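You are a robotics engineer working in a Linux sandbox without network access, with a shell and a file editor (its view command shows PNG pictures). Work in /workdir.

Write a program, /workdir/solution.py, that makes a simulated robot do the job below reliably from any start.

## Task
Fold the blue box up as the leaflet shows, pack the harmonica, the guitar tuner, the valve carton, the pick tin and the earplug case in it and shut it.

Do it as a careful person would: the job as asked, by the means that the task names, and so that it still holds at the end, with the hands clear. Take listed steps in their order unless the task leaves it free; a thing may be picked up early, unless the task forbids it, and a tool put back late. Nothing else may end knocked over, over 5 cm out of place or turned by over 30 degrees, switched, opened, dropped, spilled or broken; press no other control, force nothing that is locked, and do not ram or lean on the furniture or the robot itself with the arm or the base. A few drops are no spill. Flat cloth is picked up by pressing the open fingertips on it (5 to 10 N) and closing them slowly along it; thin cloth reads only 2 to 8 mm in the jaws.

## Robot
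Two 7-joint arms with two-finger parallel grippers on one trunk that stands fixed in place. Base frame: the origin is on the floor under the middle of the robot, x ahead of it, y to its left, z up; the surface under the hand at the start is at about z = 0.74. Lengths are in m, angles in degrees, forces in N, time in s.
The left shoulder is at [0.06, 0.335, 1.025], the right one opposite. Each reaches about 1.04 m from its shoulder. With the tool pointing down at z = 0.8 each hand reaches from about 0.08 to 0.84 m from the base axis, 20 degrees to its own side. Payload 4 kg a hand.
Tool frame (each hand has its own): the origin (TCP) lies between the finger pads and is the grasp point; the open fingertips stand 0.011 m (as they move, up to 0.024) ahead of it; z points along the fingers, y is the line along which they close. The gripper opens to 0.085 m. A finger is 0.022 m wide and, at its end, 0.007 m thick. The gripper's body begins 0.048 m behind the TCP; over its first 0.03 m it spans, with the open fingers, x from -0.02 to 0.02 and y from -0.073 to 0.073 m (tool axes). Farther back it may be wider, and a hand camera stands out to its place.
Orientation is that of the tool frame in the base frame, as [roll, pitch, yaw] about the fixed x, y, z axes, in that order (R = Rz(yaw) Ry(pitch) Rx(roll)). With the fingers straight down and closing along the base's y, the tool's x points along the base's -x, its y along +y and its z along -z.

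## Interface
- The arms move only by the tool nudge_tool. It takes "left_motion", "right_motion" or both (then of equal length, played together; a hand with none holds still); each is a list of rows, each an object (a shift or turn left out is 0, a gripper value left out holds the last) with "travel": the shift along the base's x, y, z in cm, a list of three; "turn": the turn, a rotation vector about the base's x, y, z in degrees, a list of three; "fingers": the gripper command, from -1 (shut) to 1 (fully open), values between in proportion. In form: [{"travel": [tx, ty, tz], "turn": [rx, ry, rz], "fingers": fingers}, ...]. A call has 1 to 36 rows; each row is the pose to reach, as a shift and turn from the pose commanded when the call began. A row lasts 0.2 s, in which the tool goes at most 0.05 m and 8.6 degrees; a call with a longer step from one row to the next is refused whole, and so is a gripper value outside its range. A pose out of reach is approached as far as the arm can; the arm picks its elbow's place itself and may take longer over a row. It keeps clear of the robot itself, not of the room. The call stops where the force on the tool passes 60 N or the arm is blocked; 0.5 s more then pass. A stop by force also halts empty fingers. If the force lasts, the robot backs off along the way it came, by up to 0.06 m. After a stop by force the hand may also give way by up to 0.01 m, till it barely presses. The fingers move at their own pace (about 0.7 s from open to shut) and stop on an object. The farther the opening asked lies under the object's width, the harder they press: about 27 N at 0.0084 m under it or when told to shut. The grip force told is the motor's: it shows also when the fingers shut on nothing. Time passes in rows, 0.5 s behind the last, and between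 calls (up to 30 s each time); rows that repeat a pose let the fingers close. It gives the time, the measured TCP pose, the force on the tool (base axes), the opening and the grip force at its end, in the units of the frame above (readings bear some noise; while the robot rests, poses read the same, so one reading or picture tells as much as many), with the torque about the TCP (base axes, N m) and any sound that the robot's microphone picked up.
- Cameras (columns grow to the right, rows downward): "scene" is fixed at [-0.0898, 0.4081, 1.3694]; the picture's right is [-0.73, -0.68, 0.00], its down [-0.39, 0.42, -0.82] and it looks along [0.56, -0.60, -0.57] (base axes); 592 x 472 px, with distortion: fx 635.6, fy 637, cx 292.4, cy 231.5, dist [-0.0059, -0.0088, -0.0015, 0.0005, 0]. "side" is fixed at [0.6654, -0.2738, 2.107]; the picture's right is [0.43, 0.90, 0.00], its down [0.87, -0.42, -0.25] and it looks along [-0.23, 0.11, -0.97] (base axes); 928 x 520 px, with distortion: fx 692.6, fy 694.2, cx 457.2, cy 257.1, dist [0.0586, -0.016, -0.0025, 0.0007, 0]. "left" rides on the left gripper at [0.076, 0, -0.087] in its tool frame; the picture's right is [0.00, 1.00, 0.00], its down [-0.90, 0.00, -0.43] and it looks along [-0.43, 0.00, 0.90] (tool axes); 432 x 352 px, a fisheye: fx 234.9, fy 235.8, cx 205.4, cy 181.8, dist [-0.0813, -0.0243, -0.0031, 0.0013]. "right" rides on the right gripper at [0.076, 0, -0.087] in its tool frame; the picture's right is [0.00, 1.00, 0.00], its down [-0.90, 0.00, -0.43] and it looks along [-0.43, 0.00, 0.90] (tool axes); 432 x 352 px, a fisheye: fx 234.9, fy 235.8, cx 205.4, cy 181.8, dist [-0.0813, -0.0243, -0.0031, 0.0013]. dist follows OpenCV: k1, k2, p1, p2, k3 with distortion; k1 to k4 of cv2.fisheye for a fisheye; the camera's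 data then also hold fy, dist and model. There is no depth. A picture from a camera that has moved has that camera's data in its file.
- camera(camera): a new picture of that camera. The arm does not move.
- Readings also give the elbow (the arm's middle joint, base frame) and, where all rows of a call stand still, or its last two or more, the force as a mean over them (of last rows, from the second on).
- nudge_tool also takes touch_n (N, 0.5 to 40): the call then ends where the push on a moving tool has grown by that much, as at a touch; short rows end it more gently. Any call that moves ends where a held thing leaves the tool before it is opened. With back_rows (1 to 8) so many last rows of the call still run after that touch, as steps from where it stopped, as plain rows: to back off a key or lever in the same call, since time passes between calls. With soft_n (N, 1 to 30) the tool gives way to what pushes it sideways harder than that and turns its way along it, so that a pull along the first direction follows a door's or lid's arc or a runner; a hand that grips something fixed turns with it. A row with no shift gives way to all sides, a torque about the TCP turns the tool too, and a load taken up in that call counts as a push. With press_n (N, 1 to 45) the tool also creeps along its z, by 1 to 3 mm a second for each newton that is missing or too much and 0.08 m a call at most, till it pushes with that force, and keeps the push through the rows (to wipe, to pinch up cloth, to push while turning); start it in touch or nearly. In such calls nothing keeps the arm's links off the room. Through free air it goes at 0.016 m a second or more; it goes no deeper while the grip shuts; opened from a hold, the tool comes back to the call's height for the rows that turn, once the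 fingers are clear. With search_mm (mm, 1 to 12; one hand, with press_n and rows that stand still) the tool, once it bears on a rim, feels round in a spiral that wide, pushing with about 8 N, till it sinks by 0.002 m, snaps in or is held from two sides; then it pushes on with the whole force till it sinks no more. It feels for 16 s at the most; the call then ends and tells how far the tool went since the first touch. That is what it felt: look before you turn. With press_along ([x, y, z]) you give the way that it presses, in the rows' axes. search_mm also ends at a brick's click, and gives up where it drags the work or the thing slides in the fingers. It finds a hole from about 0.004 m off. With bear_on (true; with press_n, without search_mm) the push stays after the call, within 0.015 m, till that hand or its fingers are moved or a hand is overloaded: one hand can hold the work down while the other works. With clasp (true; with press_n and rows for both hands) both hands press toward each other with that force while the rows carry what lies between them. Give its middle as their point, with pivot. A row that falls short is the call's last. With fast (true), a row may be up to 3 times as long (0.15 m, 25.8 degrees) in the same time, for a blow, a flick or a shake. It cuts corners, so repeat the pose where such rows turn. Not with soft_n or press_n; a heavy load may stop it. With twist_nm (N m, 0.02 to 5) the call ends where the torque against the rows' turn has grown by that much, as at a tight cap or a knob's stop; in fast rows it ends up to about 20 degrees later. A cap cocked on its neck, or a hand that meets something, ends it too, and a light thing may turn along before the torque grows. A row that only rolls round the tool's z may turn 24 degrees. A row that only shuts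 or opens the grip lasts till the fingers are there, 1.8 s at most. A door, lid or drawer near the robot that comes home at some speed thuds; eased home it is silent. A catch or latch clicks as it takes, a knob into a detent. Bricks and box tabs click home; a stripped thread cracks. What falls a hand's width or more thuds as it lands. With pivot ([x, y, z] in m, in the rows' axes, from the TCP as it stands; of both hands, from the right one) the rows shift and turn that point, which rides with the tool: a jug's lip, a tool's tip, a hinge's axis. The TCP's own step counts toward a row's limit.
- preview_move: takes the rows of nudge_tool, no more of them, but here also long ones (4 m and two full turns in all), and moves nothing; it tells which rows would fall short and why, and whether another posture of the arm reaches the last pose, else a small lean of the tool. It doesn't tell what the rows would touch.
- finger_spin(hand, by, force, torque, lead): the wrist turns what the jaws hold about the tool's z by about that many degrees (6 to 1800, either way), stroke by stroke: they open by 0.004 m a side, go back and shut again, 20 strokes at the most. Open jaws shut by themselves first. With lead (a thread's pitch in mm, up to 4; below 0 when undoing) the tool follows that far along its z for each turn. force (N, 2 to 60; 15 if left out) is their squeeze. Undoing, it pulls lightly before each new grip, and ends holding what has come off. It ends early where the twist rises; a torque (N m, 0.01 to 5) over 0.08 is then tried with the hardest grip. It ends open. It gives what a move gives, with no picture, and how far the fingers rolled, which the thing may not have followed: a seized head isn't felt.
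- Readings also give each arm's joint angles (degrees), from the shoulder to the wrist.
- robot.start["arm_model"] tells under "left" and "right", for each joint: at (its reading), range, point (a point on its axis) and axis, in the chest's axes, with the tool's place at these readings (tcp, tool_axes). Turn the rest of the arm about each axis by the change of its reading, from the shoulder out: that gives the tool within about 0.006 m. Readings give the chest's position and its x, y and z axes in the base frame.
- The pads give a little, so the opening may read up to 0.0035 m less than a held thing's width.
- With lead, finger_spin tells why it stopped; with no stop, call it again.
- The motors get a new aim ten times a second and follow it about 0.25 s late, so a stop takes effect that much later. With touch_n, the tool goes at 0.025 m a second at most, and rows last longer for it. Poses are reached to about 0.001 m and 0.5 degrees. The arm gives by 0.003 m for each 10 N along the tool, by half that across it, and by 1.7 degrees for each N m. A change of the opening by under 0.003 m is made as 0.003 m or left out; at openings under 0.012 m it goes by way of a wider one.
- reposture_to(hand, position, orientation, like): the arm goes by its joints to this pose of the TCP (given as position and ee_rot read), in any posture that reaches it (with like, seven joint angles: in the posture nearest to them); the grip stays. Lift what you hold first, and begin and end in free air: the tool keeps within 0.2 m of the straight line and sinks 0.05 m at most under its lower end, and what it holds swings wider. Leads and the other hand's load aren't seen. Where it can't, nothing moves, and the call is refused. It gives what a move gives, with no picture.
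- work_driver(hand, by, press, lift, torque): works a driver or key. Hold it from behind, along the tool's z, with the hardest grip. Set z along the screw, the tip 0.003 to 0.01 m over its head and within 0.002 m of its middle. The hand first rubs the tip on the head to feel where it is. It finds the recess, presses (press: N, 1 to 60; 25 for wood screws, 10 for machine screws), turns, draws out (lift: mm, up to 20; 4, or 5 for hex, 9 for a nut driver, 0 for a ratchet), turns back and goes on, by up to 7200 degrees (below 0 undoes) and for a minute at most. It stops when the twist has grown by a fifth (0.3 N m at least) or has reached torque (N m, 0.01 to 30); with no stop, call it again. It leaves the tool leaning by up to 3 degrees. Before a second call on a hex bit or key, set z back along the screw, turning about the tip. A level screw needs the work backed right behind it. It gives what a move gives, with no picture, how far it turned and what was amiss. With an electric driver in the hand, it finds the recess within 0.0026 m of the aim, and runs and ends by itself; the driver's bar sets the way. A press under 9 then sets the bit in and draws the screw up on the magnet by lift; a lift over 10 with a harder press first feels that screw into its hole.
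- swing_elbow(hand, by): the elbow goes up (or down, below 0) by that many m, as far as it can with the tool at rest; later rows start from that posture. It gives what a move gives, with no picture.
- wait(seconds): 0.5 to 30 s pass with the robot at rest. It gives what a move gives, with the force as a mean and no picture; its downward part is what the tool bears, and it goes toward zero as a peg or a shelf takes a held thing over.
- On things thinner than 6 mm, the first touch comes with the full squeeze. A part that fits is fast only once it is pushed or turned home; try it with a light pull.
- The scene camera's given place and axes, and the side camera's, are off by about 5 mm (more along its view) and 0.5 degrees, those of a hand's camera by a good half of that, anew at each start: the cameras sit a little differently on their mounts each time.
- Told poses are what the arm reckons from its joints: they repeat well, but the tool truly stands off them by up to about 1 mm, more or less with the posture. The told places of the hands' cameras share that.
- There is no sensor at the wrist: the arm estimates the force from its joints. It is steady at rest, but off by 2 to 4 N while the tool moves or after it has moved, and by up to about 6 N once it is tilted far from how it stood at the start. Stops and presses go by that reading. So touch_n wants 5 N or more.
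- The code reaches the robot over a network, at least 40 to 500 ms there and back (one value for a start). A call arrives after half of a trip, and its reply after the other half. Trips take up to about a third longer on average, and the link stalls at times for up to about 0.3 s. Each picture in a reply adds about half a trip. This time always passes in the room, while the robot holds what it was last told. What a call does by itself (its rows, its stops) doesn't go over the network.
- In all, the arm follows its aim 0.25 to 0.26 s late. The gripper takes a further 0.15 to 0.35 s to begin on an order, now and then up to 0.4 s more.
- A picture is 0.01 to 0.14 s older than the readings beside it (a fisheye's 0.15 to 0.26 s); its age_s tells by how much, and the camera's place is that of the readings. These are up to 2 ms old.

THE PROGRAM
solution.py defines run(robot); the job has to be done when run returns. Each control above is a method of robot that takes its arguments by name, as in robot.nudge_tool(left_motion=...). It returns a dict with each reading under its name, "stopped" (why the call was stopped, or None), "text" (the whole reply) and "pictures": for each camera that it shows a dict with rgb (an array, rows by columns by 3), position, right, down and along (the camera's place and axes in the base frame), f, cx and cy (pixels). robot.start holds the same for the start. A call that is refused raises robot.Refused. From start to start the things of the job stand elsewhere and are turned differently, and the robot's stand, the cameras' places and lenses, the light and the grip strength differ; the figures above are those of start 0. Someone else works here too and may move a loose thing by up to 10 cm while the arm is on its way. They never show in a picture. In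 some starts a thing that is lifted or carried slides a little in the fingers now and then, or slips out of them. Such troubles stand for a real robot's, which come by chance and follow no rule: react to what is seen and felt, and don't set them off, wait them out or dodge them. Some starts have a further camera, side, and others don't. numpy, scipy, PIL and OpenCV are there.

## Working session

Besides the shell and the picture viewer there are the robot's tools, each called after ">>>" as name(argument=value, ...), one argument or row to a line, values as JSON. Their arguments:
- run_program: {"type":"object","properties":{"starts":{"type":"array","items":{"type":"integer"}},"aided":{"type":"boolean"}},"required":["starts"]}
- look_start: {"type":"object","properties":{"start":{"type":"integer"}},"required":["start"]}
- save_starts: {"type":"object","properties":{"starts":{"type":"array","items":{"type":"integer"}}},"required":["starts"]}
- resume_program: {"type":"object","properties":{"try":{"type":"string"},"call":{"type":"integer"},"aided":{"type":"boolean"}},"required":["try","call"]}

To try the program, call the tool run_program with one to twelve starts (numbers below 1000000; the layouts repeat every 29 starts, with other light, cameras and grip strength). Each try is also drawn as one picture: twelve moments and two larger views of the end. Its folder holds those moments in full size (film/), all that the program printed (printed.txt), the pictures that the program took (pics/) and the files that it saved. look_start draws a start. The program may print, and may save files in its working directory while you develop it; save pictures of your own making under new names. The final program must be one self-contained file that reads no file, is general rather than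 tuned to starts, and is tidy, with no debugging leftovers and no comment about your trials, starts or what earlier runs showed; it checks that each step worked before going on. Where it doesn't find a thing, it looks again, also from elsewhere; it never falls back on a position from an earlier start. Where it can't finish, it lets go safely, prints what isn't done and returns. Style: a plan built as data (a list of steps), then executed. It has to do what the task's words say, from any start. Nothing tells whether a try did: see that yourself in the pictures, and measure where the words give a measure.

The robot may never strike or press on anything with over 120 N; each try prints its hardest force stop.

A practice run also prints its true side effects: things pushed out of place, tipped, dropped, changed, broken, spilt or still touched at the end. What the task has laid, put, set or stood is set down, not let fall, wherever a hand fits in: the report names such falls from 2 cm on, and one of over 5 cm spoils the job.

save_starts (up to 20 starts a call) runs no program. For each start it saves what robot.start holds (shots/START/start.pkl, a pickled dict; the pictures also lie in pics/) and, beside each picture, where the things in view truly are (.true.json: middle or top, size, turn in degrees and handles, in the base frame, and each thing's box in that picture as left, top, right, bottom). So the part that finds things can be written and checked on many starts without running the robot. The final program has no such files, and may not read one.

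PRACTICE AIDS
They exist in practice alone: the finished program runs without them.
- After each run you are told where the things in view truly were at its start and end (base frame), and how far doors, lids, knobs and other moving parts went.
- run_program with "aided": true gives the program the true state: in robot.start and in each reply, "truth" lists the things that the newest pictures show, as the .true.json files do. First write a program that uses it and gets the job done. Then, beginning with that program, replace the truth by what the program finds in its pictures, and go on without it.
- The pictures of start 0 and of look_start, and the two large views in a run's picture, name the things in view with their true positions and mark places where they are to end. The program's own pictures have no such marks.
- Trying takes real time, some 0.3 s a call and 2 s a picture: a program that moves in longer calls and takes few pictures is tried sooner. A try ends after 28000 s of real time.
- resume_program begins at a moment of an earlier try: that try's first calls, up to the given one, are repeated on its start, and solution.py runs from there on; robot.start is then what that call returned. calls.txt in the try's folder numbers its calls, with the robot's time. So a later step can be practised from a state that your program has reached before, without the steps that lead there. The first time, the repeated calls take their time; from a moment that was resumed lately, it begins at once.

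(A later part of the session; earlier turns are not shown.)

```bash
cd /workdir/w; cat m5_fold.py
```

```text
# ---------------------------------------------------------------------------- folding

# crease: the middle of the crease on the table, the way its panel lies, the panel's length, the pushing tool's heading
FLAPS = {"near side": (vec(96.6, 0, 0), X, 53.0, X), "far side": (vec(-96.6, 0, 0), -X, 53.0, X),
         "near wing": (vec(92, 226, 0), X, 44.5, -X), "far wing": (vec(-92, 226, 0), -X, 44.5, -X),
         "flap": (vec(0, 288, 0), Y, 44.5, Y)}
EASY_PLACE = vec(470, -150)
FRONT_TOOL = upright(Y, (0, -2))
FRONT_HOLD = (0, 30), (0, 25)


class Folder(Bench):
    def survey(self):
        """Finds the blank, calibrates both hand cameras on it and maps the table around it."""
        for hand, pose in HOME.items():
            self.rig.reposture(hand, *pose)
        glances = []
        for spot in ((500, -250), (420, -120), (600, -300), (400, -330)):
            glances.append(self.view_of(RIGHT, vec(*spot, 0), Y, 400))
            box = fit_box(glances, search_box(glances, {}, range(0, 360, 6)), {})[0]
            if glances[-1].outline_error(box, {}) < 0.25:
                break
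        else:
            raise Failed("the blank is not in sight")
        self.box = box
        views = [self.view_of(RIGHT, vec(0, y, 0), heading, height)
                 for y, heading, height in ((0, Y, 260), (70, X, 330), (200, -Y, 330), (70, -X, 330))]
        self.hover(RIGHT, *RIGHT_ASIDE)
        views += [self.view_of(LEFT, vec(0, y, 0), heading, height)
                  for y, heading, height in ((-60, X, 330), (-80, Y, 240), (-120, -Y, 300), (-60, -X, 330))]
        self.box = fit_box(views, self.box, {}, mounts=list(self.rig.mounts.values()), blurs=(4, 2, 1, 1, 0.5, 0.5))[0]
        self.obstacles = map_table(glances + views, self.box)

    def roomy_place(self, zones, reaches):
        """Where the zones lie on bare table and the hands reach their poses (hand, tip, lean) with ease."""
        poses = [(self.arms[hand], vec(*tip), upright(X, lean)) for hand, tip, lean in reaches]

        def strain(frame):
            short = [arm.overreach(frame.world(tip), frame.axes @ axes) for arm, tip, axes in poses]
            return np.sum(np.square(vec(*(frame.origin[:2] - EASY_PLACE) / 70, (frame.yaw - 182) / 6, *vec(*short) / 9)))
        return best_place(self.obstacles, zones, strain, self.box)

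    def slide(self, zones, reaches):
        """Takes the box by its near side and slides it to where the hands have room."""
        goal = self.roomy_place(zones, reaches)
        shift, yaw = self.box.local(goal.origin), wrap(goal.yaw - self.box.yaw)
        if np.linalg.norm(shift) < 5 and abs(yaw) < 1.5:
            return
        grip = vec(96.6, 0, 24)
        parts = np.linspace(0, 1, 3 + int(abs(yaw) / 3))
        tips = [turn(Z, yaw * part) @ grip + shift * part for part in parts]
        axes = self.reachable(RIGHT, tips, upright(-Y), about=X)
        self.go(RIGHT, self.over(RIGHT, grip, axes, opening=44.0))
        self.go(RIGHT, [(None, None, 0.0)] * 4)
        self.go(RIGHT, [(tip, turn(Z, yaw * part) @ axes) for tip, part in zip(tips, parts)], step=10)
        self.box = goal
        self.go(RIGHT, [(None, None, 24.0)] * 3)

    def set_crease(self, hand, crease, axes):
        """Lifts a flat panel a little by friction on its cut edge, so that the finger can then get under that edge."""
        hinge, out, length, _ = FLAPS[crease]
        for _ in range(4):
            strain, idle = self.press_edge(hand, hinge + out * length, out, 15.0)
            self.push_through(hand, [hinge + length * (out * cos(a) + Z * sin(a)) + strain for a in (8, 16, 24, 32)], axes, out, 9)
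            lifted = (self.force(hand) - idle) @ out > 4.0
            self.go(hand, [(self.tip(hand) + out * 18,)])
            if lifted:
                break
        return self.press_edge(hand, hinge + out * length, out, 8.0)[0]

    def fold_panel(self, crease, hand, hold, angle, seconds):
        """Folds a panel up from the table to the angle and keeps it there, for the crease to take it."""
        hinge, out, length, heading = FLAPS[crease]
        stroke = [hinge + out * (length + 22), hinge + Z * length, hinge - out * 30]
        axes, start = self.reachable(hand, stroke, upright(heading, out[:2] * 2), about=out), self.angle(crease)
        self.take_places(hand, corner_pose(hinge + out * (length + 7) + Z * 8, axes, out), *hold)
        strain = self.set_crease(hand, crease, axes) if start < 18 else -3 * out
        lift = [hinge + length * (out * cos(a) + Z * (sin(a) - sin(10))) + strain * np.interp(a, (25, 60), (1, 0.4))
                for a in (15, 22, 30, 40, 50, 60) if a > min(start - 12, 55)]
        over = [hinge + Z * BOARD / 2 + (length - 12) * (out * cos(a) + Z * sin(a))
                + (BOARD / 2 - 3.5) * (out * sin(a) - Z * cos(a)) for a in np.linspace(90, angle, 6)]
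        self.push_through(hand, lift, axes, out, 7)
        self.push_through(hand, over, axes, out, 10)
        self.rig.wait(seconds)
        self.push_through(hand, over[-2::-2] + [hinge + out * 20 + Z * (length + 10)], axes, out, 20)

    def fold_ear(self, sx, sy, hand, hold):
        """Swings an ear of a standing side wall inward.

        At first only the fingertip may touch it, low down: else the wall leans in and the ear digs into the floor.
        """
        hinge, angle = vec(96.6 * sx, 78.2 * sy, 0), 152

        def pose(a, clear=0.0):
            along, normal = vec(-sx * sin(a), sy * cos(a), 0), vec(sx * cos(a), sy * sin(a), 0)
            facing = turn(Z, sx * sy * np.interp(a, (0, 50, 110), (0, 50, 0))) @ X * sx
            point = hinge + along * np.interp(a, (50, 100), (47, 38)) + Z * np.interp(a, (50, 90), (9, 22))
            axes = upright(-facing, facing[:2] * np.interp(a, (50, 90), (7, 0)))
            axes = self.reachable(hand, point + normal * (12 + clear), axes)
            half = FINGER_HALF_WIDTH * abs(axes[:, 0] @ normal) + FINGER_THICKNESS * abs(axes[:, 1] @ normal)
            return point + normal * (BOARD / 2 + half + clear), axes
        self.take_places(hand, pose(0, 22), *hold)
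        self.go(hand, [pose(a) for a in np.linspace(0, angle, 16)], step=14)
        self.rig.wait(8)
        self.go(hand, [pose(a) for a in (130, 110, 90)] + [pose(90, 18), (pose(90, 18)[0] + Z * 55,)], step=25)

    def right_side(self, sx, hand, hold):
        """Pushes a side wall upright again, which folding its ears has bent outward."""
        points = [vec(x * sx, 0, 32) for x in (122, 104, 94, 108)]
        axes = self.reachable(hand, [points[0] + X * sx * 11, points[2]], upright(X), about=X)
        clear, near, pressed, eased = (corner_pose(point, axes, X * sx) for point in points)
        self.take_places(hand, clear, *hold)
        self.go(hand, [near])
        self.go(hand, [pressed] * 6 + [eased], step=6)

    def push_front(self, points, step):
        self.push_through(LEFT, [vec(0, y, z) for y, z in points], FRONT_TOOL, -Y, step)

    def crease_roll(self):
        """Folds the inner wall back over the flat front wall, so that it stays standing."""
        hinge, length = vec(0, -138.5, 0), 54.0
        self.take_places(LEFT, corner_pose(hinge - Y * (length + 7) + Z * 8, FRONT_TOOL, -Y), *FRONT_HOLD)
        if self.angle("inner wall") + self.angle("wall top") < 18:
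            strain, _ = self.press_edge(LEFT, hinge - Y * length, -Y, 14.0)
            self.push_through(LEFT, [hinge + length * forward(a) + strain for a in range(4, 53, 4)], FRONT_TOOL, -Y, 4.5)
            self.go(LEFT, [(self.tip(LEFT) - Y * 32,)], step=25)
        self.push_front([(-197.5, 2)], 25)
        self.push_front([(-185, 3), (-177, 15), (-169, 22), (-162, 25)], 8)
        self.push_front([(-153, 20), (-146, 12)], 6)
        for point in ((-137, 12), (-131, 22), (-126, 25), (-122, 19), (-120, 6)):
            self.push_front([point], 5)
        self.rig.wait(8)
        self.push_front([(-128, 18), (-138, 22), (-152, 20)], 12)

    def raise_front(self):
        """Folds the front wall up by its rolled edge."""
        hinge, length = vec(0, -81.6, 0), 58.5
        self.take_places(LEFT, corner_pose(hinge - Y * (length + 14) + Z * 8, FRONT_TOOL, -Y), *FRONT_HOLD)
        strain, _ = self.press_edge(LEFT, hinge - Y * length, -Y, 11.0)
        for part in ((5, 12, 20), (30, 45), (60, 78)):
            arc = [hinge + np.interp(a, (0, 50), (length, 53)) * forward(a) - Z * np.interp(a, (55, 80), (0, 10))
                   + strain * np.interp(a, (20, 60, 80), (1, 0.3, 0)) for a in part]
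            self.push_through(LEFT, arc, FRONT_TOOL, -Y, 6)
        self.rig.wait(6)
        self.push_front([(-140, 30)], 15)

    def roll_front(self):
        """Pinches the inner wall down over the ears, then presses the roll until its tabs click into the floor."""
        hinge, wide = vec(0, -81.6, BOARD / 2), FULL_OPENING * toward(45)
        start = hinge + 50 * forward(np.clip(self.angle("front wall") - 18, 8, 35))
        back = start + 35 * forward(45)
        self.take_places(LEFT, jaws(back, back + wide), *FRONT_HOLD)
        self.go(LEFT, [jaws(start, start + wide)], step=15)
        self.go(LEFT, [jaws(outer, outer + wide) for outer in (hinge + 38 * forward(a) for a in (45, 60, 75, 88))], step=10)
        for height, roll in ((40, 85), (40, 100), (38, 120), (32, 145), (26, 165)):
            self.go(LEFT, [jaws(vec(0, -82.5, height), on_inner_wall(roll, 32))], step=8)
        self.go(LEFT, [(vec(0, -78, 24), upright(-X), 0.0)] * 4, step=8)
        self.rig.wait(6)
        self.go(RIGHT, [(self.tip(RIGHT) + Z * 90,), (vec(68, 0, 95), upright(Y, (0, 32))), (vec(68, -85, 72),)])
        self.rig.sounds.clear()
        self.go(RIGHT, [(self.aim(RIGHT) - Z * 8,)], step=4)
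        for _ in range(9):
            lower = {hand: [(self.aim(hand) - Z * depth,)] for hand, depth, limit in ((RIGHT, 3, 47), (LEFT, 2, 22))
                     if self.force(hand)[2] < limit}
            if not lower or self.attempt(lower, step=3) or " ".join(self.rig.sounds).count("click") >= 2:
                break
        self.rig.wait(2)
        self.go(RIGHT, [(self.tip(RIGHT) + Z * 20,), (vec(40, 40, 120),)])
        self.go(LEFT, [(self.tip(LEFT), None, FULL_OPENING)] * 4)

    def raise_back(self):
        """Takes the lid by its flap and swings it up, so that the back wall's crease is set."""
        def pose(back, flap, radius=20):
            return on_lid(back, 0, LID) + radius * toward(back + flap), upright(-X, (0, 90 - back - flap))
        start = self.angle("back wall")
        crease = on_lid(start, self.angle("lid"), LID) + Z * 18.4
        self.hover(RIGHT, crease + vec(0, 18, 80), upright(-X), opening=62.0)
        self.above_floor(LEFT, (-20, 35), (0, -42))
        self.bear(LEFT, 20)
        self.rig.call("swing_elbow", hand=RIGHT, by=0.2)
        self.go(RIGHT, [(crease + Y * 18,)])
        self.go(RIGHT, [(crease + Y * (w / 2 - w / 7), None, w) for w in (50, 40, 30, 20, 10, 0, 0, 0)])
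        for part in ((10, 20, 30, 45), (55, 65, 75), (82, 88)):
            self.go(RIGHT, [pose(a, np.interp(a, (0, 45, 90), (90, 58, 42))) for a in part if a > min(start, 44)], step=15)
        self.rig.wait(15)
        self.go(RIGHT, [pose(a, 46) for a in (75, 60, 45)], step=20)
        self.go(RIGHT, [(None, None, 30.0)])
        self.go(RIGHT, [pose(45, 46, 70)])

    def shut(self):
        """The right hand tips the lid over; the left bends the flap in, tucks it behind the front wall and presses."""
        def behind_lid(back, lid, clear=0.0):
            lean = np.interp(back + lid, (40, 75), (20, 0))
            if back + lid < 90:
                spot = on_lid(back, lid, LID) + Y * BOARD / 2 - toward(90 - lean) * 22
            else:
                spot = on_lid(back, lid, LID - 22, BOARD / 2)
            return spot + toward(-lean) * (FINGER_HALF_WIDTH + clear), upright(Y, (0, lean))

        def before_flap(lid, flap, clear=0.0):
            return on_flap(89, lid, flap, 32) + toward(lid + flap - 1) * clear + vec(0, -4, 3), upright(-X, (0, -35))
        start = self.angle("back wall"), self.angle("lid")
        self.go(LEFT, self.over(LEFT, vec(0, -108, 42), upright(-X, (0, -52))) + [(vec(0, -87.5, 42),)])
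        behind = behind_lid(*start, 18)
        self.go(RIGHT, self.over(RIGHT, *behind, height=behind[0][2] + 70))
        for part in (((50, 12), (60, 12), (77, 12)), ((90, 12), (90, 20)), ((90, 30), (90, 45), (90, 58))):
            self.go(RIGHT, [behind_lid(*angles) for angles in part], step=15)
        self.go(LEFT, [(vec(0, -140, 55),), (vec(0, -140, 150),), before_flap(58, 46, 20)])
        self.go(LEFT, [before_flap(58, 46), before_flap(60, 62)], step=6)
        self.go(RIGHT, [(self.aim(RIGHT) + vec(0, 8, 14),), (vec(0, 115, 130),), (vec(0, 115, 42),)])
        self.go(RIGHT, [(vec(0, 94.2, 42),)], step=6)
        for angles in ((61, 75), (62, 90), (64, 104), (71, 104), (77, 102)):
            self.go(LEFT, [before_flap(*angles)], step=5)
        self.go(LEFT, [(self.aim(LEFT) + vec(0, -22, 2),)], step=4)
        self.go(LEFT, [(vec(0, -95, 115),), (vec(0, -55, 115),), (vec(0, -55, 95),)])
        self.go(LEFT, [(vec(0, -57, 60),), (vec(0, -57, 58),)], step=5)
        self.rig.wait(20)
        self.go(LEFT, [(vec(0, -57, 90),)], step=8)
        self.go(RIGHT, [(vec(0, 120, 42),)], step=8)
```

```bash
cd /workdir/w; cat m6_pack.py m7_plan.py full.py dev.py
```

```text
# ---------------------------------------------------------------------------- packing

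# thing: its place on the box's floor and the tool's heading there
PLACES = {"guitar tuner": ((-24, -18), Y), "valve carton": ((23, -18), Y), "pick tin": ((62, -3), -X),
          "earplug case": ((-65, -3), -X), "harmonica": ((0, 49), -X)}
SEARCH_SPOTS = ((480, 70), (480, 270), (650, 150), (330, 170), (500, -60))
GRIP_HEIGHT = 4.0
CARRY_HEIGHT = 74.0


class Job(Folder):
    def __init__(self, robot):
        super().__init__(robot)
        self.obstacles = None
        self.packed = []

    def grip_heading(self, top):
        """The one of a thing's two headings, in the box frame, that suits the left wrist better."""
        headings = top.axes[:, 0], -top.axes[:, 0]
        return min(headings, key=lambda heading: abs(self.arms[LEFT].roll(top.origin, upright(heading)))) @ self.box.axes

    def search(self, thing):
        """Looks over the table until the thing is seen, and then at it from close by."""
        for spot in SEARCH_SPOTS:
            target = vec(*spot, TABLE + thing.size[2])
            view = self.view_of(LEFT, self.box.local(target), -Y @ self.box.axes, 380)
            score, top = find_thing(view, thing, target, 300)
            for _ in range(3):
                if score < 0.3:
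                    break
                aimed = top
                view = self.view_of(LEFT, self.box.local(top.origin), self.grip_heading(top), 230, FULL_OPENING)
                score, top = find_thing(view, thing, top.origin, 120)
                if score > 0.45 and np.linalg.norm(top.origin - aimed.origin) < 20:
                    return top
        raise Failed("it is not in sight")

    def take(self, thing):
        """Finds the thing, grips it and lifts it."""
        width, height = thing.size[1:]
        top = self.search(thing)
        for _ in range(4):
            heading, middle = self.grip_heading(top), self.box.local(top.origin)
            axes = self.reachable(LEFT, middle, upright(heading))
            self.go(LEFT, self.over(LEFT, middle + Z * 45, axes, FULL_OPENING))
            score, seen = find_thing(self.rig.view(LEFT), thing, top.origin, 120)
            if score > 0.25 and np.linalg.norm(seen.origin - top.origin) < 6:
                break
            top = self.search(thing)
        else:
            raise Failed("it does not stay in one place")
        grip = middle - Z * (height - GRIP_HEIGHT)
        self.go(LEFT, [(middle + Z * 25, None, width + 14)] * 2 + [(middle + Z * 12,)], step=20)
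        if self.attempt({LEFT: [(grip,)]}, step=5, touch_n=8):
            raise Failed("the fingers met something on the way down")
        self.go(LEFT, [(None, None, width - 9)] * 4)
        self.check_grip(thing)
        self.go(LEFT, [(grip + Z * 12,)], step=4)

    def check_grip(self, thing):
        if not -5 < self.arms[LEFT].opening - thing.size[1] < 3:
            raise Failed("it is not in the fingers")

    def pack(self, name):
        thing, (spot, heading) = THINGS[name], PLACES[name]
        self.hover(RIGHT, *RIGHT_ASIDE, height=160)
        self.take(thing)
        self.go(LEFT, self.over(LEFT, vec(*spot, CARRY_HEIGHT), upright(heading), None, CARRY_HEIGHT), step=20)
        self.check_grip(thing)
        self.rig.view(LEFT)
        self.go(LEFT, [(vec(*spot, BOARD + GRIP_HEIGHT + 14),)], step=12)
        self.attempt({LEFT: [(vec(*spot, BOARD + GRIP_HEIGHT - 2),)]}, step=4, touch_n=6)
        self.go(LEFT, [(None, None, thing.size[1] + 7)] * 3)
        self.go(LEFT, [(vec(*spot, CARRY_HEIGHT),)], step=15)

    def lies_in_place(self, name):
        thing, (spot, _) = THINGS[name], PLACES[name]
        place = self.box.world(vec(*spot, BOARD + thing.size[2]))
        return any(find_thing(view, thing, place, 12)[0] > 0.3 for view in self.views[::-1])


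# ---------------------------------------------------------------------------- the plan

class Step:
    """An action of the job, the angles at which it must leave its creases, and the thing that it must leave packed."""

    def __init__(self, what, action, *arguments, creases=None, implied=None, packs=None):
        self.what, self.action, self.arguments = what, action, arguments
        self.creases, self.implied, self.packs = creases or {}, implied or {}, packs

    def faults(self, job):
        faults = [f"the {name} stands at {job.angle(name):.0f} degrees" for name, (least, most) in self.creases.items()
                  if not least <= job.angle(name) <= most]
        if self.packs and not job.lies_in_place(self.packs):
            faults.append("it is not seen in its place")
        return faults


# What a stage needs: zones of the box frame on bare table (x from, x to, y from, y to, weight), and poses in reach.
FLAT_ENDS = [(-145, 75, 150, 340, 1), (-100, 85, -200, -150, 1)]
ROOM_FOR_FAR_SIDE = ([(-195, 105, -145, 145, 1), (-216, -198, -145, 145, 0.1), *FLAT_ENDS],
                     [(LEFT, (25, -35, 0), (8, -25)), (RIGHT, (-170, 0, 0), (0, 0)), (RIGHT, (97, 0, 24), (0, 0))])
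ROOM_FOR_WALLS = ([(-160, 105, -145, 145, 1), (108, 144, -140, -110, 0.2), (-36, 36, -236, -206, 1), *FLAT_ENDS],
                  [(LEFT, (0, -100, 50), (0, -2)), (LEFT, (-131, -125, 9), (0, -3)), (RIGHT, (105, 125, 9), (7, 0)),
                   (RIGHT, (-131, 125, 9), (-7, 0))])
ROOM_FOR_ROLL = ([(-115, 105, -150, 145, 1), (-145, 75, 150, 340, 1)],
                 [(LEFT, (0, -72, 24), (0, 2)), (RIGHT, (68, -85, 50), (0, 32)), (RIGHT, (0, 30, 0), (0, 25))])
BEHIND_LID = [(-60, 60, 305, 420, 0.5), (-30, 30, 425, 470, 0.3)]
ROOM_FOR_FAR_WING = ([(-115, 108, -100, 145, 1), (-212, 90, 150, 300, 1), (-80, 60, 305, 345, 1)],
                     [(LEFT, (25, 195, 0), (0, -32)), (RIGHT, (-155, 226, 0), (0, 0))])
ROOM_FOR_LID = ([(-140, 112, -90, 300, 1), (-130, 90, -146, -96, 0.5), *BEHIND_LID],
                [(LEFT, (0, 205, 0), (0, -32)), (LEFT, (-20, 49, 8), (0, -4)), (RIGHT, (155, 226, 0), (2, 8))])
# Where the idle hand holds the card down, and how it leans.
NEAR_HOLD, FAR_HOLD = ((-25, 35), (-8, 25)), ((25, -35), (8, -25))
BETWEEN_EARS = (0, -35), (0, -27)
LID_LEAN = (0, -28)
UPRIGHT = (72, 105)

PLAN = [
    Step("find the blank", Job.survey),
    Step("fold up the near side", Job.fold_panel, "near side", LEFT, NEAR_HOLD, 153, 25, creases={"near side": UPRIGHT}),
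    Step("make room for the far side", Job.slide, *ROOM_FOR_FAR_SIDE),
    Step("fold up the far side", Job.fold_panel, "far side", RIGHT, FAR_HOLD, 153, 25, creases={"far side": UPRIGHT}),
    Step("make room for the ears", Job.slide, *ROOM_FOR_WALLS),
    Step("turn in the far back ear", Job.fold_ear, -1, 1, RIGHT, FAR_HOLD, creases={"far back ear": UPRIGHT}),
    Step("turn in the near back ear", Job.fold_ear, 1, 1, RIGHT, FAR_HOLD, creases={"near back ear": UPRIGHT}),
    Step("turn in the far front ear", Job.fold_ear, -1, -1, LEFT, FRONT_HOLD, creases={"far front ear": UPRIGHT}),
    Step("turn in the near front ear", Job.fold_ear, 1, -1, LEFT, FRONT_HOLD, creases={"near front ear": UPRIGHT}),
    Step("make room for the front wall", Job.slide, *ROOM_FOR_WALLS),
    Step("stand the near side upright", Job.right_side, 1, LEFT, FRONT_HOLD, creases={"near side": (80, 98)}),
    Step("stand the far side upright", Job.right_side, -1, RIGHT, BETWEEN_EARS, creases={"far side": (80, 98)}),
    Step("crease the inner wall", Job.crease_roll, creases={"inner wall": (60, 120)}),
    Step("fold up the front wall", Job.raise_front, creases={"front wall": (24, 60)}),
    Step("make room for the roll", Job.slide, *ROOM_FOR_ROLL),
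    Step("roll the inner wall in and lock it", Job.roll_front,
         creases={"front wall": (82, 98)}, implied={"wall top": 90.0, "inner wall": 90.0}),
    Step("make room for the far wing", Job.slide, *ROOM_FOR_FAR_WING),
    Step("fold up the far wing", Job.fold_panel, "far wing", RIGHT, ((25, 195), LID_LEAN), 164, 25,
         creases={"far wing": (84, 110)}),
    Step("make room for the lid", Job.slide, *ROOM_FOR_LID),
    Step("fold up the near wing", Job.fold_panel, "near wing", RIGHT, ((-25, 195), LID_LEAN), 164, 25,
         creases={"near wing": (84, 110)}),
    Step("fold up the flap", Job.fold_panel, "flap", RIGHT, ((0, 205), LID_LEAN), 98, 0.5, creases={"flap": (32, 72)}),
    Step("fold up the back wall", Job.raise_back, creases={"back wall": (22, 56), "lid": (-15, 20)}),
    *[Step(f"pack the {name}", Job.pack, name, packs=name) for name in PLACES],
    Step("shut the lid", Job.shut, creases={"back wall": (80, 98), "lid": (84, 100), "flap": (70, 105)}),
]
TRIES = 3


def carry_out(job, step):
    """Does a step and looks whether it worked, a few times if need be. Returns what is still wrong."""
    for _ in range(TRIES):
        try:
            step.action(job, *step.arguments)
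            faults = []
        except Failed as failure:
            faults = [str(failure)]
        job.inspect(step.creases, step.implied)
        faults = step.faults(job) if step.creases or step.packs else faults
        if not faults:
            break
        print(f"{step.what}: {'; '.join(faults)}")
    return faults


def run(robot):
    job = Job(robot)
    for number, step in enumerate(PLAN):
        if carry_out(job, step):
            print("Not done:", ", ".join(step.what for step in PLAN[number:]))
            return
    print("The box is folded, packed and shut.")
"""runs the plan with logging against the truth; resumable after any step"""
import sys,os,builtins,traceback; sys.path.insert(0,'/workdir/w')
from dev import *
import dev
SHORT={'near side':'ns','far side':'fs','near back ear':'nbe','far back ear':'fbe','near front ear':'nfe','far front ear':'ffe','front wall':'fw','wall top':'wt','inner wall':'iw','near wing':'nw','far wing':'fwg','flap':'flap','back wall':'bw','lid':'lid'}
def tname(n):
    n=n.replace('near','right').replace('far','left').replace('wing','lid wing')
    return 'blue box '+{'flap':'tuck flap'}.get(n,n)
def run(robot,stop=None,hook=None):
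    out=open('log.txt','w'); real=builtins.print
    def log(*a,**k): k.pop('flush',0); real(*a,file=out,flush=True,**k)
    dev.print=log; M.print=log
    s,j,label=begin(robot); s.verbose=True; s.skip=()
    first=0 if label is None else label+1
    inspect=M.Job.inspect
    def logged(self,*a):
        try: inspect(self,*a)
        finally:
            txt=''
            if 'blue box' in s.T:
                t=s.true_frame(); e=t.local(self.box.origin); txt=f"err({e[0]:.1f},{e[1]:.1f},{M.wrap(self.box.yaw-t.yaw):.1f})"
            def tr(n):
                c=[v for k,v in s.T.items() if k==tname(n) or n=='flap' and 'flap' in k]
                return f"/{c[0]['now']:.0f}" if c else ''
            log(f"## box({self.box.origin[0]:.0f},{self.box.origin[1]:.0f},{self.box.yaw%360:.0f}) {txt} out",*[f"{v.outline_error(self.box,self.angles):.2f}" for v in self.views],*[f"{SHORT[n]}{a:.0f}{tr(n)}" for n,a in self.angles.items()])
    M.Job.inspect=logged
    if hook: hook(s,j,log)
    try:
        for k,step in list(enumerate(M.PLAN))[first:]:
            log(f"-- {k} {step.what}")
            act=step.action
            def action(job,*a,act=act):
                try: act(job,*a)
                except M.Failed as e: log('!! Failed:',e); raise
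            step.action=action
            f=M.carry_out(j,step)
            v,j.views=j.views,[]; s.mark(k); j.views=v
            if f: real('NOT DONE',k,step.what,f); return
            if stop is not None and k>=stop: break
        real('done t=%.0f wall=%.0f'%(s.last['t'],time.time()-s.t0))
    except Exception as e:
        log(traceback.format_exc()); real('EXC',k,step.what,repr(e)[:200])
"""development harness: builds the program from its parts, logs, saves and restores state"""
import pickle, os, sys, time, types, glob, numpy as np
np.set_printoptions(precision=1,suppress=True,linewidth=200)
def build():
    src=''.join(open(f).read() for f in sorted(glob.glob('/workdir/w/m[0-9]_*.py')))
    m=types.ModuleType('M'); sys.modules['M']=m; exec(compile(src,'/workdir/w/built.py','exec'),m.__dict__)
    open('/workdir/w/built.py','w').write(src); return m
M=build()
def key(o): return '/workdir/w/states/%.1f_%s.pkl'%(o['t'],'_'.join('%.1f'%x for x in o['left_joint angles'][:3]+o['right_joint angles'][:3]))
def nearest(o):
    v=lambda f:np.array([float(x) for x in os.path.basename(f)[:-4].split('_')])
    want=v(key(o)); fs=glob.glob('/workdir/w/states/*.pkl'); d=[np.abs((v(f)-want)*[.1,1,1,1,1,1,1]).sum() for f in fs]
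    if min(d)>1.0: print('STATE MISMATCH',min(d))
    return fs[int(np.argmin(d))]
class Spy:
    def __init__(s,robot):
        s.r=robot; s.start=robot.start; s.Refused=robot.Refused; s.n=0; s.T={}; s.fresh=set(); s.job=None; s.last=robot.start; s.log=[]; s.verbose=True; s.skip=(); s.note(robot.start); s.t0=time.time()
    def note(s,o):
        t=o.get('truth')
        if t is None: return
        s.fresh=set()
        for x in t: s.T[x['name']]=x; s.fresh.add(x['name'])
    def ang(s,skip=()):
        return ' '.join(f"{''.join(w[0] for w in n[9:].split()) if len(n[9:].split())>1 else n[9:]}={t['now']:.0f}" for n,t in sorted(s.T.items()) if n.startswith('blue box') and 'now' in t and n in s.fresh and abs(t['now'])>0.6 and not any(k in n for k in s.skip))
    def __getattr__(s,name):
        def f(**kw):
            o=getattr(s.r,name)(**kw); s.n+=1; s.note(o); j=s.job
            if 'left_position' in o: s.last=o
            if name!='camera' and 'left_position' in o and j is not None and j.box is not None:
                hs=[h for h in M.HANDS if h+'_motion' in kw]
                txt=''
                for h in hs:
                    a=j.arms[h]; a.read(o)
                    txt+=f" {h[0].upper()}{j.tip(h)} F{np.round(j.force(h)).astype(int)}"+(f" w{a.opening:.1f}" if a.opening>0.5 else '')
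                b=s.T.get('blue box')
                if b and 'blue box' in s.fresh: txt+=f" box{j.box.local(np.array(b['centre'])*1000)[:2]}{M.wrap(b['yaw']-j.box.yaw):.0f}"+(f"/tilt{b['tilt']}" if b['tilt'] else '')
                if hs and o['right_elbow'][1]<-0.45: txt+=f" ELB{o['right_elbow'][1]:.2f}"
                extra=[l[:110] for l in o['text'].split('\n') if l and not l.startswith(('stops so far','hardest press','t:','left_','right_','chest','left joints','right joints'))]
                if s.verbose or extra: print(f"{s.n}",txt,s.ang(),*extra,flush=True)
                s.log.append((name,kw,{k:v for k,v in o.items() if k not in('pictures','text')},{h:(j.arms[h].aim_tcp,j.arms[h].aim_axes) for h in M.HANDS}))
            return o
        return f
    def true_frame(s):
        b=s.T['blue box']; c=np.array(b['centre'])*1000; yaw=b['yaw']
        A=[];B=[]
        for n,p in (('back wall',(0,81.6)),('front wall',(0,-81.6)),('left side',(-96.6,0)),('right side',(96.6,0))):
            if 'blue box '+n in s.fresh: A.append(p); B.append(np.array(s.T['blue box '+n]['pivot'][:2])*1000)
        if len(A)>=3:
            A=np.array(A+[(0,0)]);B=np.array(B+[c[:2]]);a=A-A.mean(0);b=B-B.mean(0)
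            y=np.degrees(np.arctan2((a[:,0]*b[:,1]-a[:,1]*b[:,0]).sum(),(a*b).sum())); yaw=np.clip(M.wrap(y-yaw),-.5,.5)+yaw
            c[:2]=B.mean(0)-M.turn(M.Z,yaw)[:2,:2]@A.mean(0)
        return M.Frame([c[0],c[1],740.],yaw)
    def mark(s,label):
        j=s.job; j.rig.robot=None
        pickle.dump((j,s.n,label),open(key(s.last),'wb')); j.rig.robot=s
        print(f"== {label}: call {s.n} t={s.last['t']:.0f} wall={time.time()-s.t0:.0f}",s.ang(),flush=True)
        pickle.dump(s.log,open('log.pkl','wb'))
def begin(robot):
    s=Spy(robot)
    if robot.start['t']>0:
        j,s.n,label=pickle.load(open(nearest(robot.start),'rb')); j.rig.robot=s; print('resumed after',label)
        st=pickle.load(open('/workdir/shots/1/start.pkl','rb'))
        for h,a in j.arms.items():
            if not hasattr(a,'model'): a.model=st['arm_model'][h]
    else:
        j=M.Job(s); label=None
    s.job=j
    return s,j,label
```

```bash
cd /workdir/w; for f in sub.py sm.sh tr.sh t1.py t5.py t6.py t7.py rec.py stub.py close_ok.py; do echo "#### $f"; cat $f; done; ls ../runs | tail -20; nproc
```

```text
#### sub.py
def sub(f,a,b):
    s=open('/workdir/w/'+f).read(); assert s.count(a)==1,(f,a,s.count(a)); open('/workdir/w/'+f,'w').write(s.replace(a,b))
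def between(f,a,b,new):
    s=open('/workdir/w/'+f).read(); i=s.index(a); j=s.index(b,i) if b else len(s); open('/workdir/w/'+f,'w').write(s[:i]+new+s[j:])
#### sm.sh
#!/bin/bash
# summary of a run: sm.sh NNN [from-step]
for d in /workdir/runs/$1_start*; do echo "=== $d"; sed -n "/^-- ${2:-0} /,\$p" $d/log.txt | grep -E '^(##|--|!!|Trace|[A-Za-z]*Error)' | awk '/^--/{printf "%s%s:", (n++?"\n":""), $2; next}{printf " %s", $0} END{print ""}' | sed 's/## //g' | sed -E 's, (ns|fs|fbe|nbe|ffe|nfe|fw|wt|iw)(8[3-9]|9[0-5])/(8[4-9]|9[0-3]),,g; s, out,,g' | cut -c1-${3:-260}; done
#### tr.sh
#!/bin/bash
# trace: tr.sh RUN from to
sed -n "/^-- $2 /,/^-- $3 /p" /workdir/runs/$1/log.txt | grep -E '^(--|!!|[0-9]+ +[LR]\[|.*heard)' | sed -E 's/ ELB[-0-9.]*//; s/ ([lr][bf]e|[lr]s|fw|wt|iw)=(8[4-9]|9[0-3])//g; s/ +/ /g' | cut -c1-${4:-170}
#### t1.py
from rec import *
np.set_printoptions(precision=1,suppress=True)
t0=time.time(); n_=0
for n,th in THINGS.items():
  out=[]
  for d in DIRS:
    V,box,T=load(d); txt=''
    for key,vs in (('items',V['items']),(n,V[n])):
      for v in vs:
        if n not in v.T: 
            t=None
        else: t=v.T[n]
        c=v.place()[0]+v.place()[1][:,2]*0; p,ax=v.place()
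        ctr=vec(480,p[1]+76,TABLE+th.size[2]) if key=='items' else vec(*(vec(*V[n][0].T[n]['centre'])*1000)[:2],TABLE+th.size[2])
        sc,f=find_thing(v,th,ctr,330 if key=='items' else 110); n_+=1
        if t:
            tf=Frame(vec(*t['centre'])*1000,t['yaw']+(90 if n in('pick tin','earplug case') else 0)); e=tf.local(f.origin)[:2]; da=wrap(f.yaw-tf.yaw,180)
            good=np.abs(e).max()<8
        txt+=(f" {sc:.2f}" if t and good else f" !{sc:.2f}")+(f"({e[0]:.0f},{e[1]:.0f},{da:.0f})" if t and good and key!='items' else '')
    out.append(txt)
  print(n); print(' |'.join(out[:4])); print(' |'.join(out[4:]))
print((time.time()-t0)/n_)
#### t5.py
from rec import *
from PIL import Image
def job_at(run,label):
    L=pickle.load(open(f'/workdir/runs/{run}/log.pkl','rb'))
    line=[l for l in open(f'/workdir/runs/{run}/log.txt') if l.startswith(f'== {label}:')][0]; t=float(line.split('t=')[1].split()[0]); n=int(line.split()[3])
    for f in sorted(glob.glob('/workdir/w/states/*.pkl'),key=os.path.getmtime)[::-1]:
        if abs(float(os.path.basename(f).split('_')[0])-t)<1:
            j,nn,lab=pickle.load(open(f,'rb'))
            if lab==label and nn==n: return j
def pic(run,name,j,hand):
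    c=json.load(open(f'/workdir/runs/{run}/pics/{name}.json')); c['rgb']=np.array(Image.open(f'/workdir/runs/{run}/pics/{name}.png').convert('RGB'))
    return View(c,j.rig.mounts[hand],j.arms[hand].finger_balls()+j.arms[OTHER[hand]].balls())
def last(run,j): return [pic(run,os.path.basename(sorted(glob.glob(f'/workdir/runs/{run}/pics/*_{h}.png'),key=lambda f:int(os.path.basename(f).split('_')[0]))[-1])[:-4],j,h) for h in HANDS]
def diff(v,box,ang):
    d=v.drawn(box,ang); im=np.dstack([v.blue,np.minimum(d,v.blue),d])*255*(0.4+0.6*v.clear[...,None]); return im.astype('u1')
if __name__=='__main__':
    j=job_at('050_start45',15); V=last('050_start45',j); ims=[]
    good={**j.angles,'front wall':90,'wall top':90,'inner wall':90,'near front ear':90}
    for v in V:
        print(v.misfit(j.box,j.angles),v.misfit(j.box,good))
        ims+=[v.rgb[...,::-1].astype('u1'),diff(v,j.box,j.angles),diff(v,j.box,good)]
    mont(ims,'/workdir/w/a.png',3,1.2)
    j=job_at('050_start53',13); im=cv2.cvtColor((255-j.obstacles*200).astype('u1'),cv2.COLOR_GRAY2BGR); cv2.imwrite('/workdir/w/b.png',cv2.resize(up(im),None,fx=2,fy=2))
#### t6.py
from t5 import *
run='051_start1'; j=job_at(run,25); ims=[]
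fs=sorted(glob.glob(f'/workdir/runs/{run}/pics/*_left.png'),key=lambda f:int(os.path.basename(f).split('_')[0]))[-8:-1]
for f in fs:
    c=json.load(open(f[:-3]+'json')); c['rgb']=np.array(Image.open(f).convert('RGB')); v=View(c,j.rig.mounts['left'],[])
    s,t=find_thing(v,THINGS['harmonica'],vec(406,305,759),60); print(f[-14:],round(s,2),t.origin,t.yaw)
    ims+=[v.rgb[...,::-1].astype('u1'),cv2.cvtColor((grey(v)*255).astype('u1'),cv2.COLOR_GRAY2BGR)]
mont(ims[:8],'/workdir/w/a.png',4,0.9)
#### t7.py
from t5 import *
run='051_start1'; j=job_at(run,26); V=last(run,j); ims=[]
tb=j.box.moved((-0.6,-3.5),-0.1)
ta={**j.angles,'back wall':38.3,'lid':0.1,'flap':46.1,'near wing':94.8,'far wing':96.5,'front wall':89.5,'wall top':89.2,'inner wall':90,'near side':89.3,'far side':89.3,'near back ear':87.9,'far back ear':87.6}
print({k:round(v,1) for k,v in j.angles.items()}); print(j.rig.mounts)
for v in V:
    print(v.misfit(j.box,j.angles),v.misfit(tb,ta))
    d=v.drawn(tb,ta); ys,xs=np.nonzero(d>0.5); sl=np.s_[max(ys.min()-8,0):ys.max()+8,xs.min()-8:xs.max()+8]
    ims+=[np.clip(v.rgb[...,::-1]*1.4,0,255).astype('u1')[sl],diff(v,tb,ta)[sl]]
mont(ims,'/workdir/w/a.png',2,2.6)
#### rec.py
import sys,glob,json,time,pickle; sys.path.insert(0,'/workdir/w')
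from dev import *
globals().update({k:v for k,v in M.__dict__.items() if not k.startswith('__')})
from mont import mont
def mkview(r,mounts):
    hand,rgb,lens,told,clear,T=r
    c=dict(lens,rgb=rgb,position=told[0]/1000,right=told[1][:,0],down=told[1][:,1],along=told[1][:,2])
    v=View(c,mounts[hand],[]); v.clear=clear; v.T=T; return v
def load(d):
    rec,mounts,(o,y),T=pickle.load(open(d+'/rec.pkl','rb'))
    return {k:[mkview(r,mounts) for r in rs] for k,rs in rec.items()},Frame(o,y),T
DIRS=sorted(glob.glob('/workdir/runs/045_*'))
def up(im): return np.ascontiguousarray(im[::-1,::-1])
#### stub.py
import sys; sys.path.insert(0,'/workdir/w')
import full
def run(robot): full.run(robot)
#### close_ok.py
import sys; sys.path.insert(0,'/workdir/w')
from dev import *
globals().update({k:v for k,v in M.__dict__.items() if not k.startswith('__')})
def run(robot):
    s,j,label=begin(robot); s.skip=('ear','side','front wall','inner','wall top','wing')
    def look(): s.camera(camera='side'); j.box=s.true_frame()
    def go(*a,**k):
        r=j.go(*a,**k)
        if r: raise Failed(r)
    look(); s.verbose=False
    ax=upright(-X,(0,-52))
    go({LEFT:[(j.tip(LEFT)+Z*10,),(vec(-10,-20,80),),(vec(0,-110,80),ax),(vec(0,-105,42),),(vec(0,-87.5,42),)]})
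    go({RIGHT:[(vec(0,285,200),upright(Y),0),j.lid_pose(38,0,18)]}); s.verbose=True
    for part in (((38,12),),((50,12),),((60,12),(77,12)),((90,12),(90,20)),((90,30),(90,45)),((90,58),)):
        go({RIGHT:[j.lid_pose(*a) for a in part]},step=15)
    s.camera(camera='side'); s.mark('half')
    ax=upright(-X,(0,-35))
    def P(lid,f,clear=0,r=32): return (on_flap(89,lid,f,r)+toward(89+lid+f-90)*clear+vec(0,-4,3),ax)
    go({LEFT:[(vec(0,-140,55),),(vec(0,-140,150),),P(58,46,20)]})
    go({LEFT:[P(58,46),P(60,62)]},step=6)
    go({RIGHT:[(j.aim(RIGHT)+vec(0,8,14),),(vec(0,115,130),),(vec(0,115,42),)]})
    go({RIGHT:[(vec(0,94.2,42),)]},step=6); s.camera(camera='side'); s.mark('handed')
    for a in ((61,75),(62,90),(64,104),(71,104),(77,102)): go({LEFT:[P(*a)]},step=5)
    s.camera(camera='scene'); s.mark('tucked')
    go({LEFT:[(j.aim(LEFT)+vec(0,-22,2),)]},step=4); j.rig.wait(3)
    go({LEFT:[(vec(0,-95,115),),(vec(0,-55,115),),(vec(0,-55,95),)]})
    go({LEFT:[(vec(0,-57,60),),(vec(0,-57,58),)]},step=5); j.rig.wait(20); s.mark('pressed')
    go({LEFT:[(vec(0,-57,90),),(vec(0,-150,150),)]},step=8); j.rig.wait(3)
    go({RIGHT:[(vec(0,120,42),),(vec(0,220,150),)]},step=8); s.camera(camera='side')
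    for k in range(3): j.rig.wait(15)
    s.camera(camera='scene')
045_start32
045_start38
045_start43
045_start45
045_start47
045_start48
045_start49
045_start53
046_start1
046_start45
047_start1
047_start45
048_start1
048_start14
048_start45
049_start1
050_start1
050_start45
050_start53
051_start1
2
```

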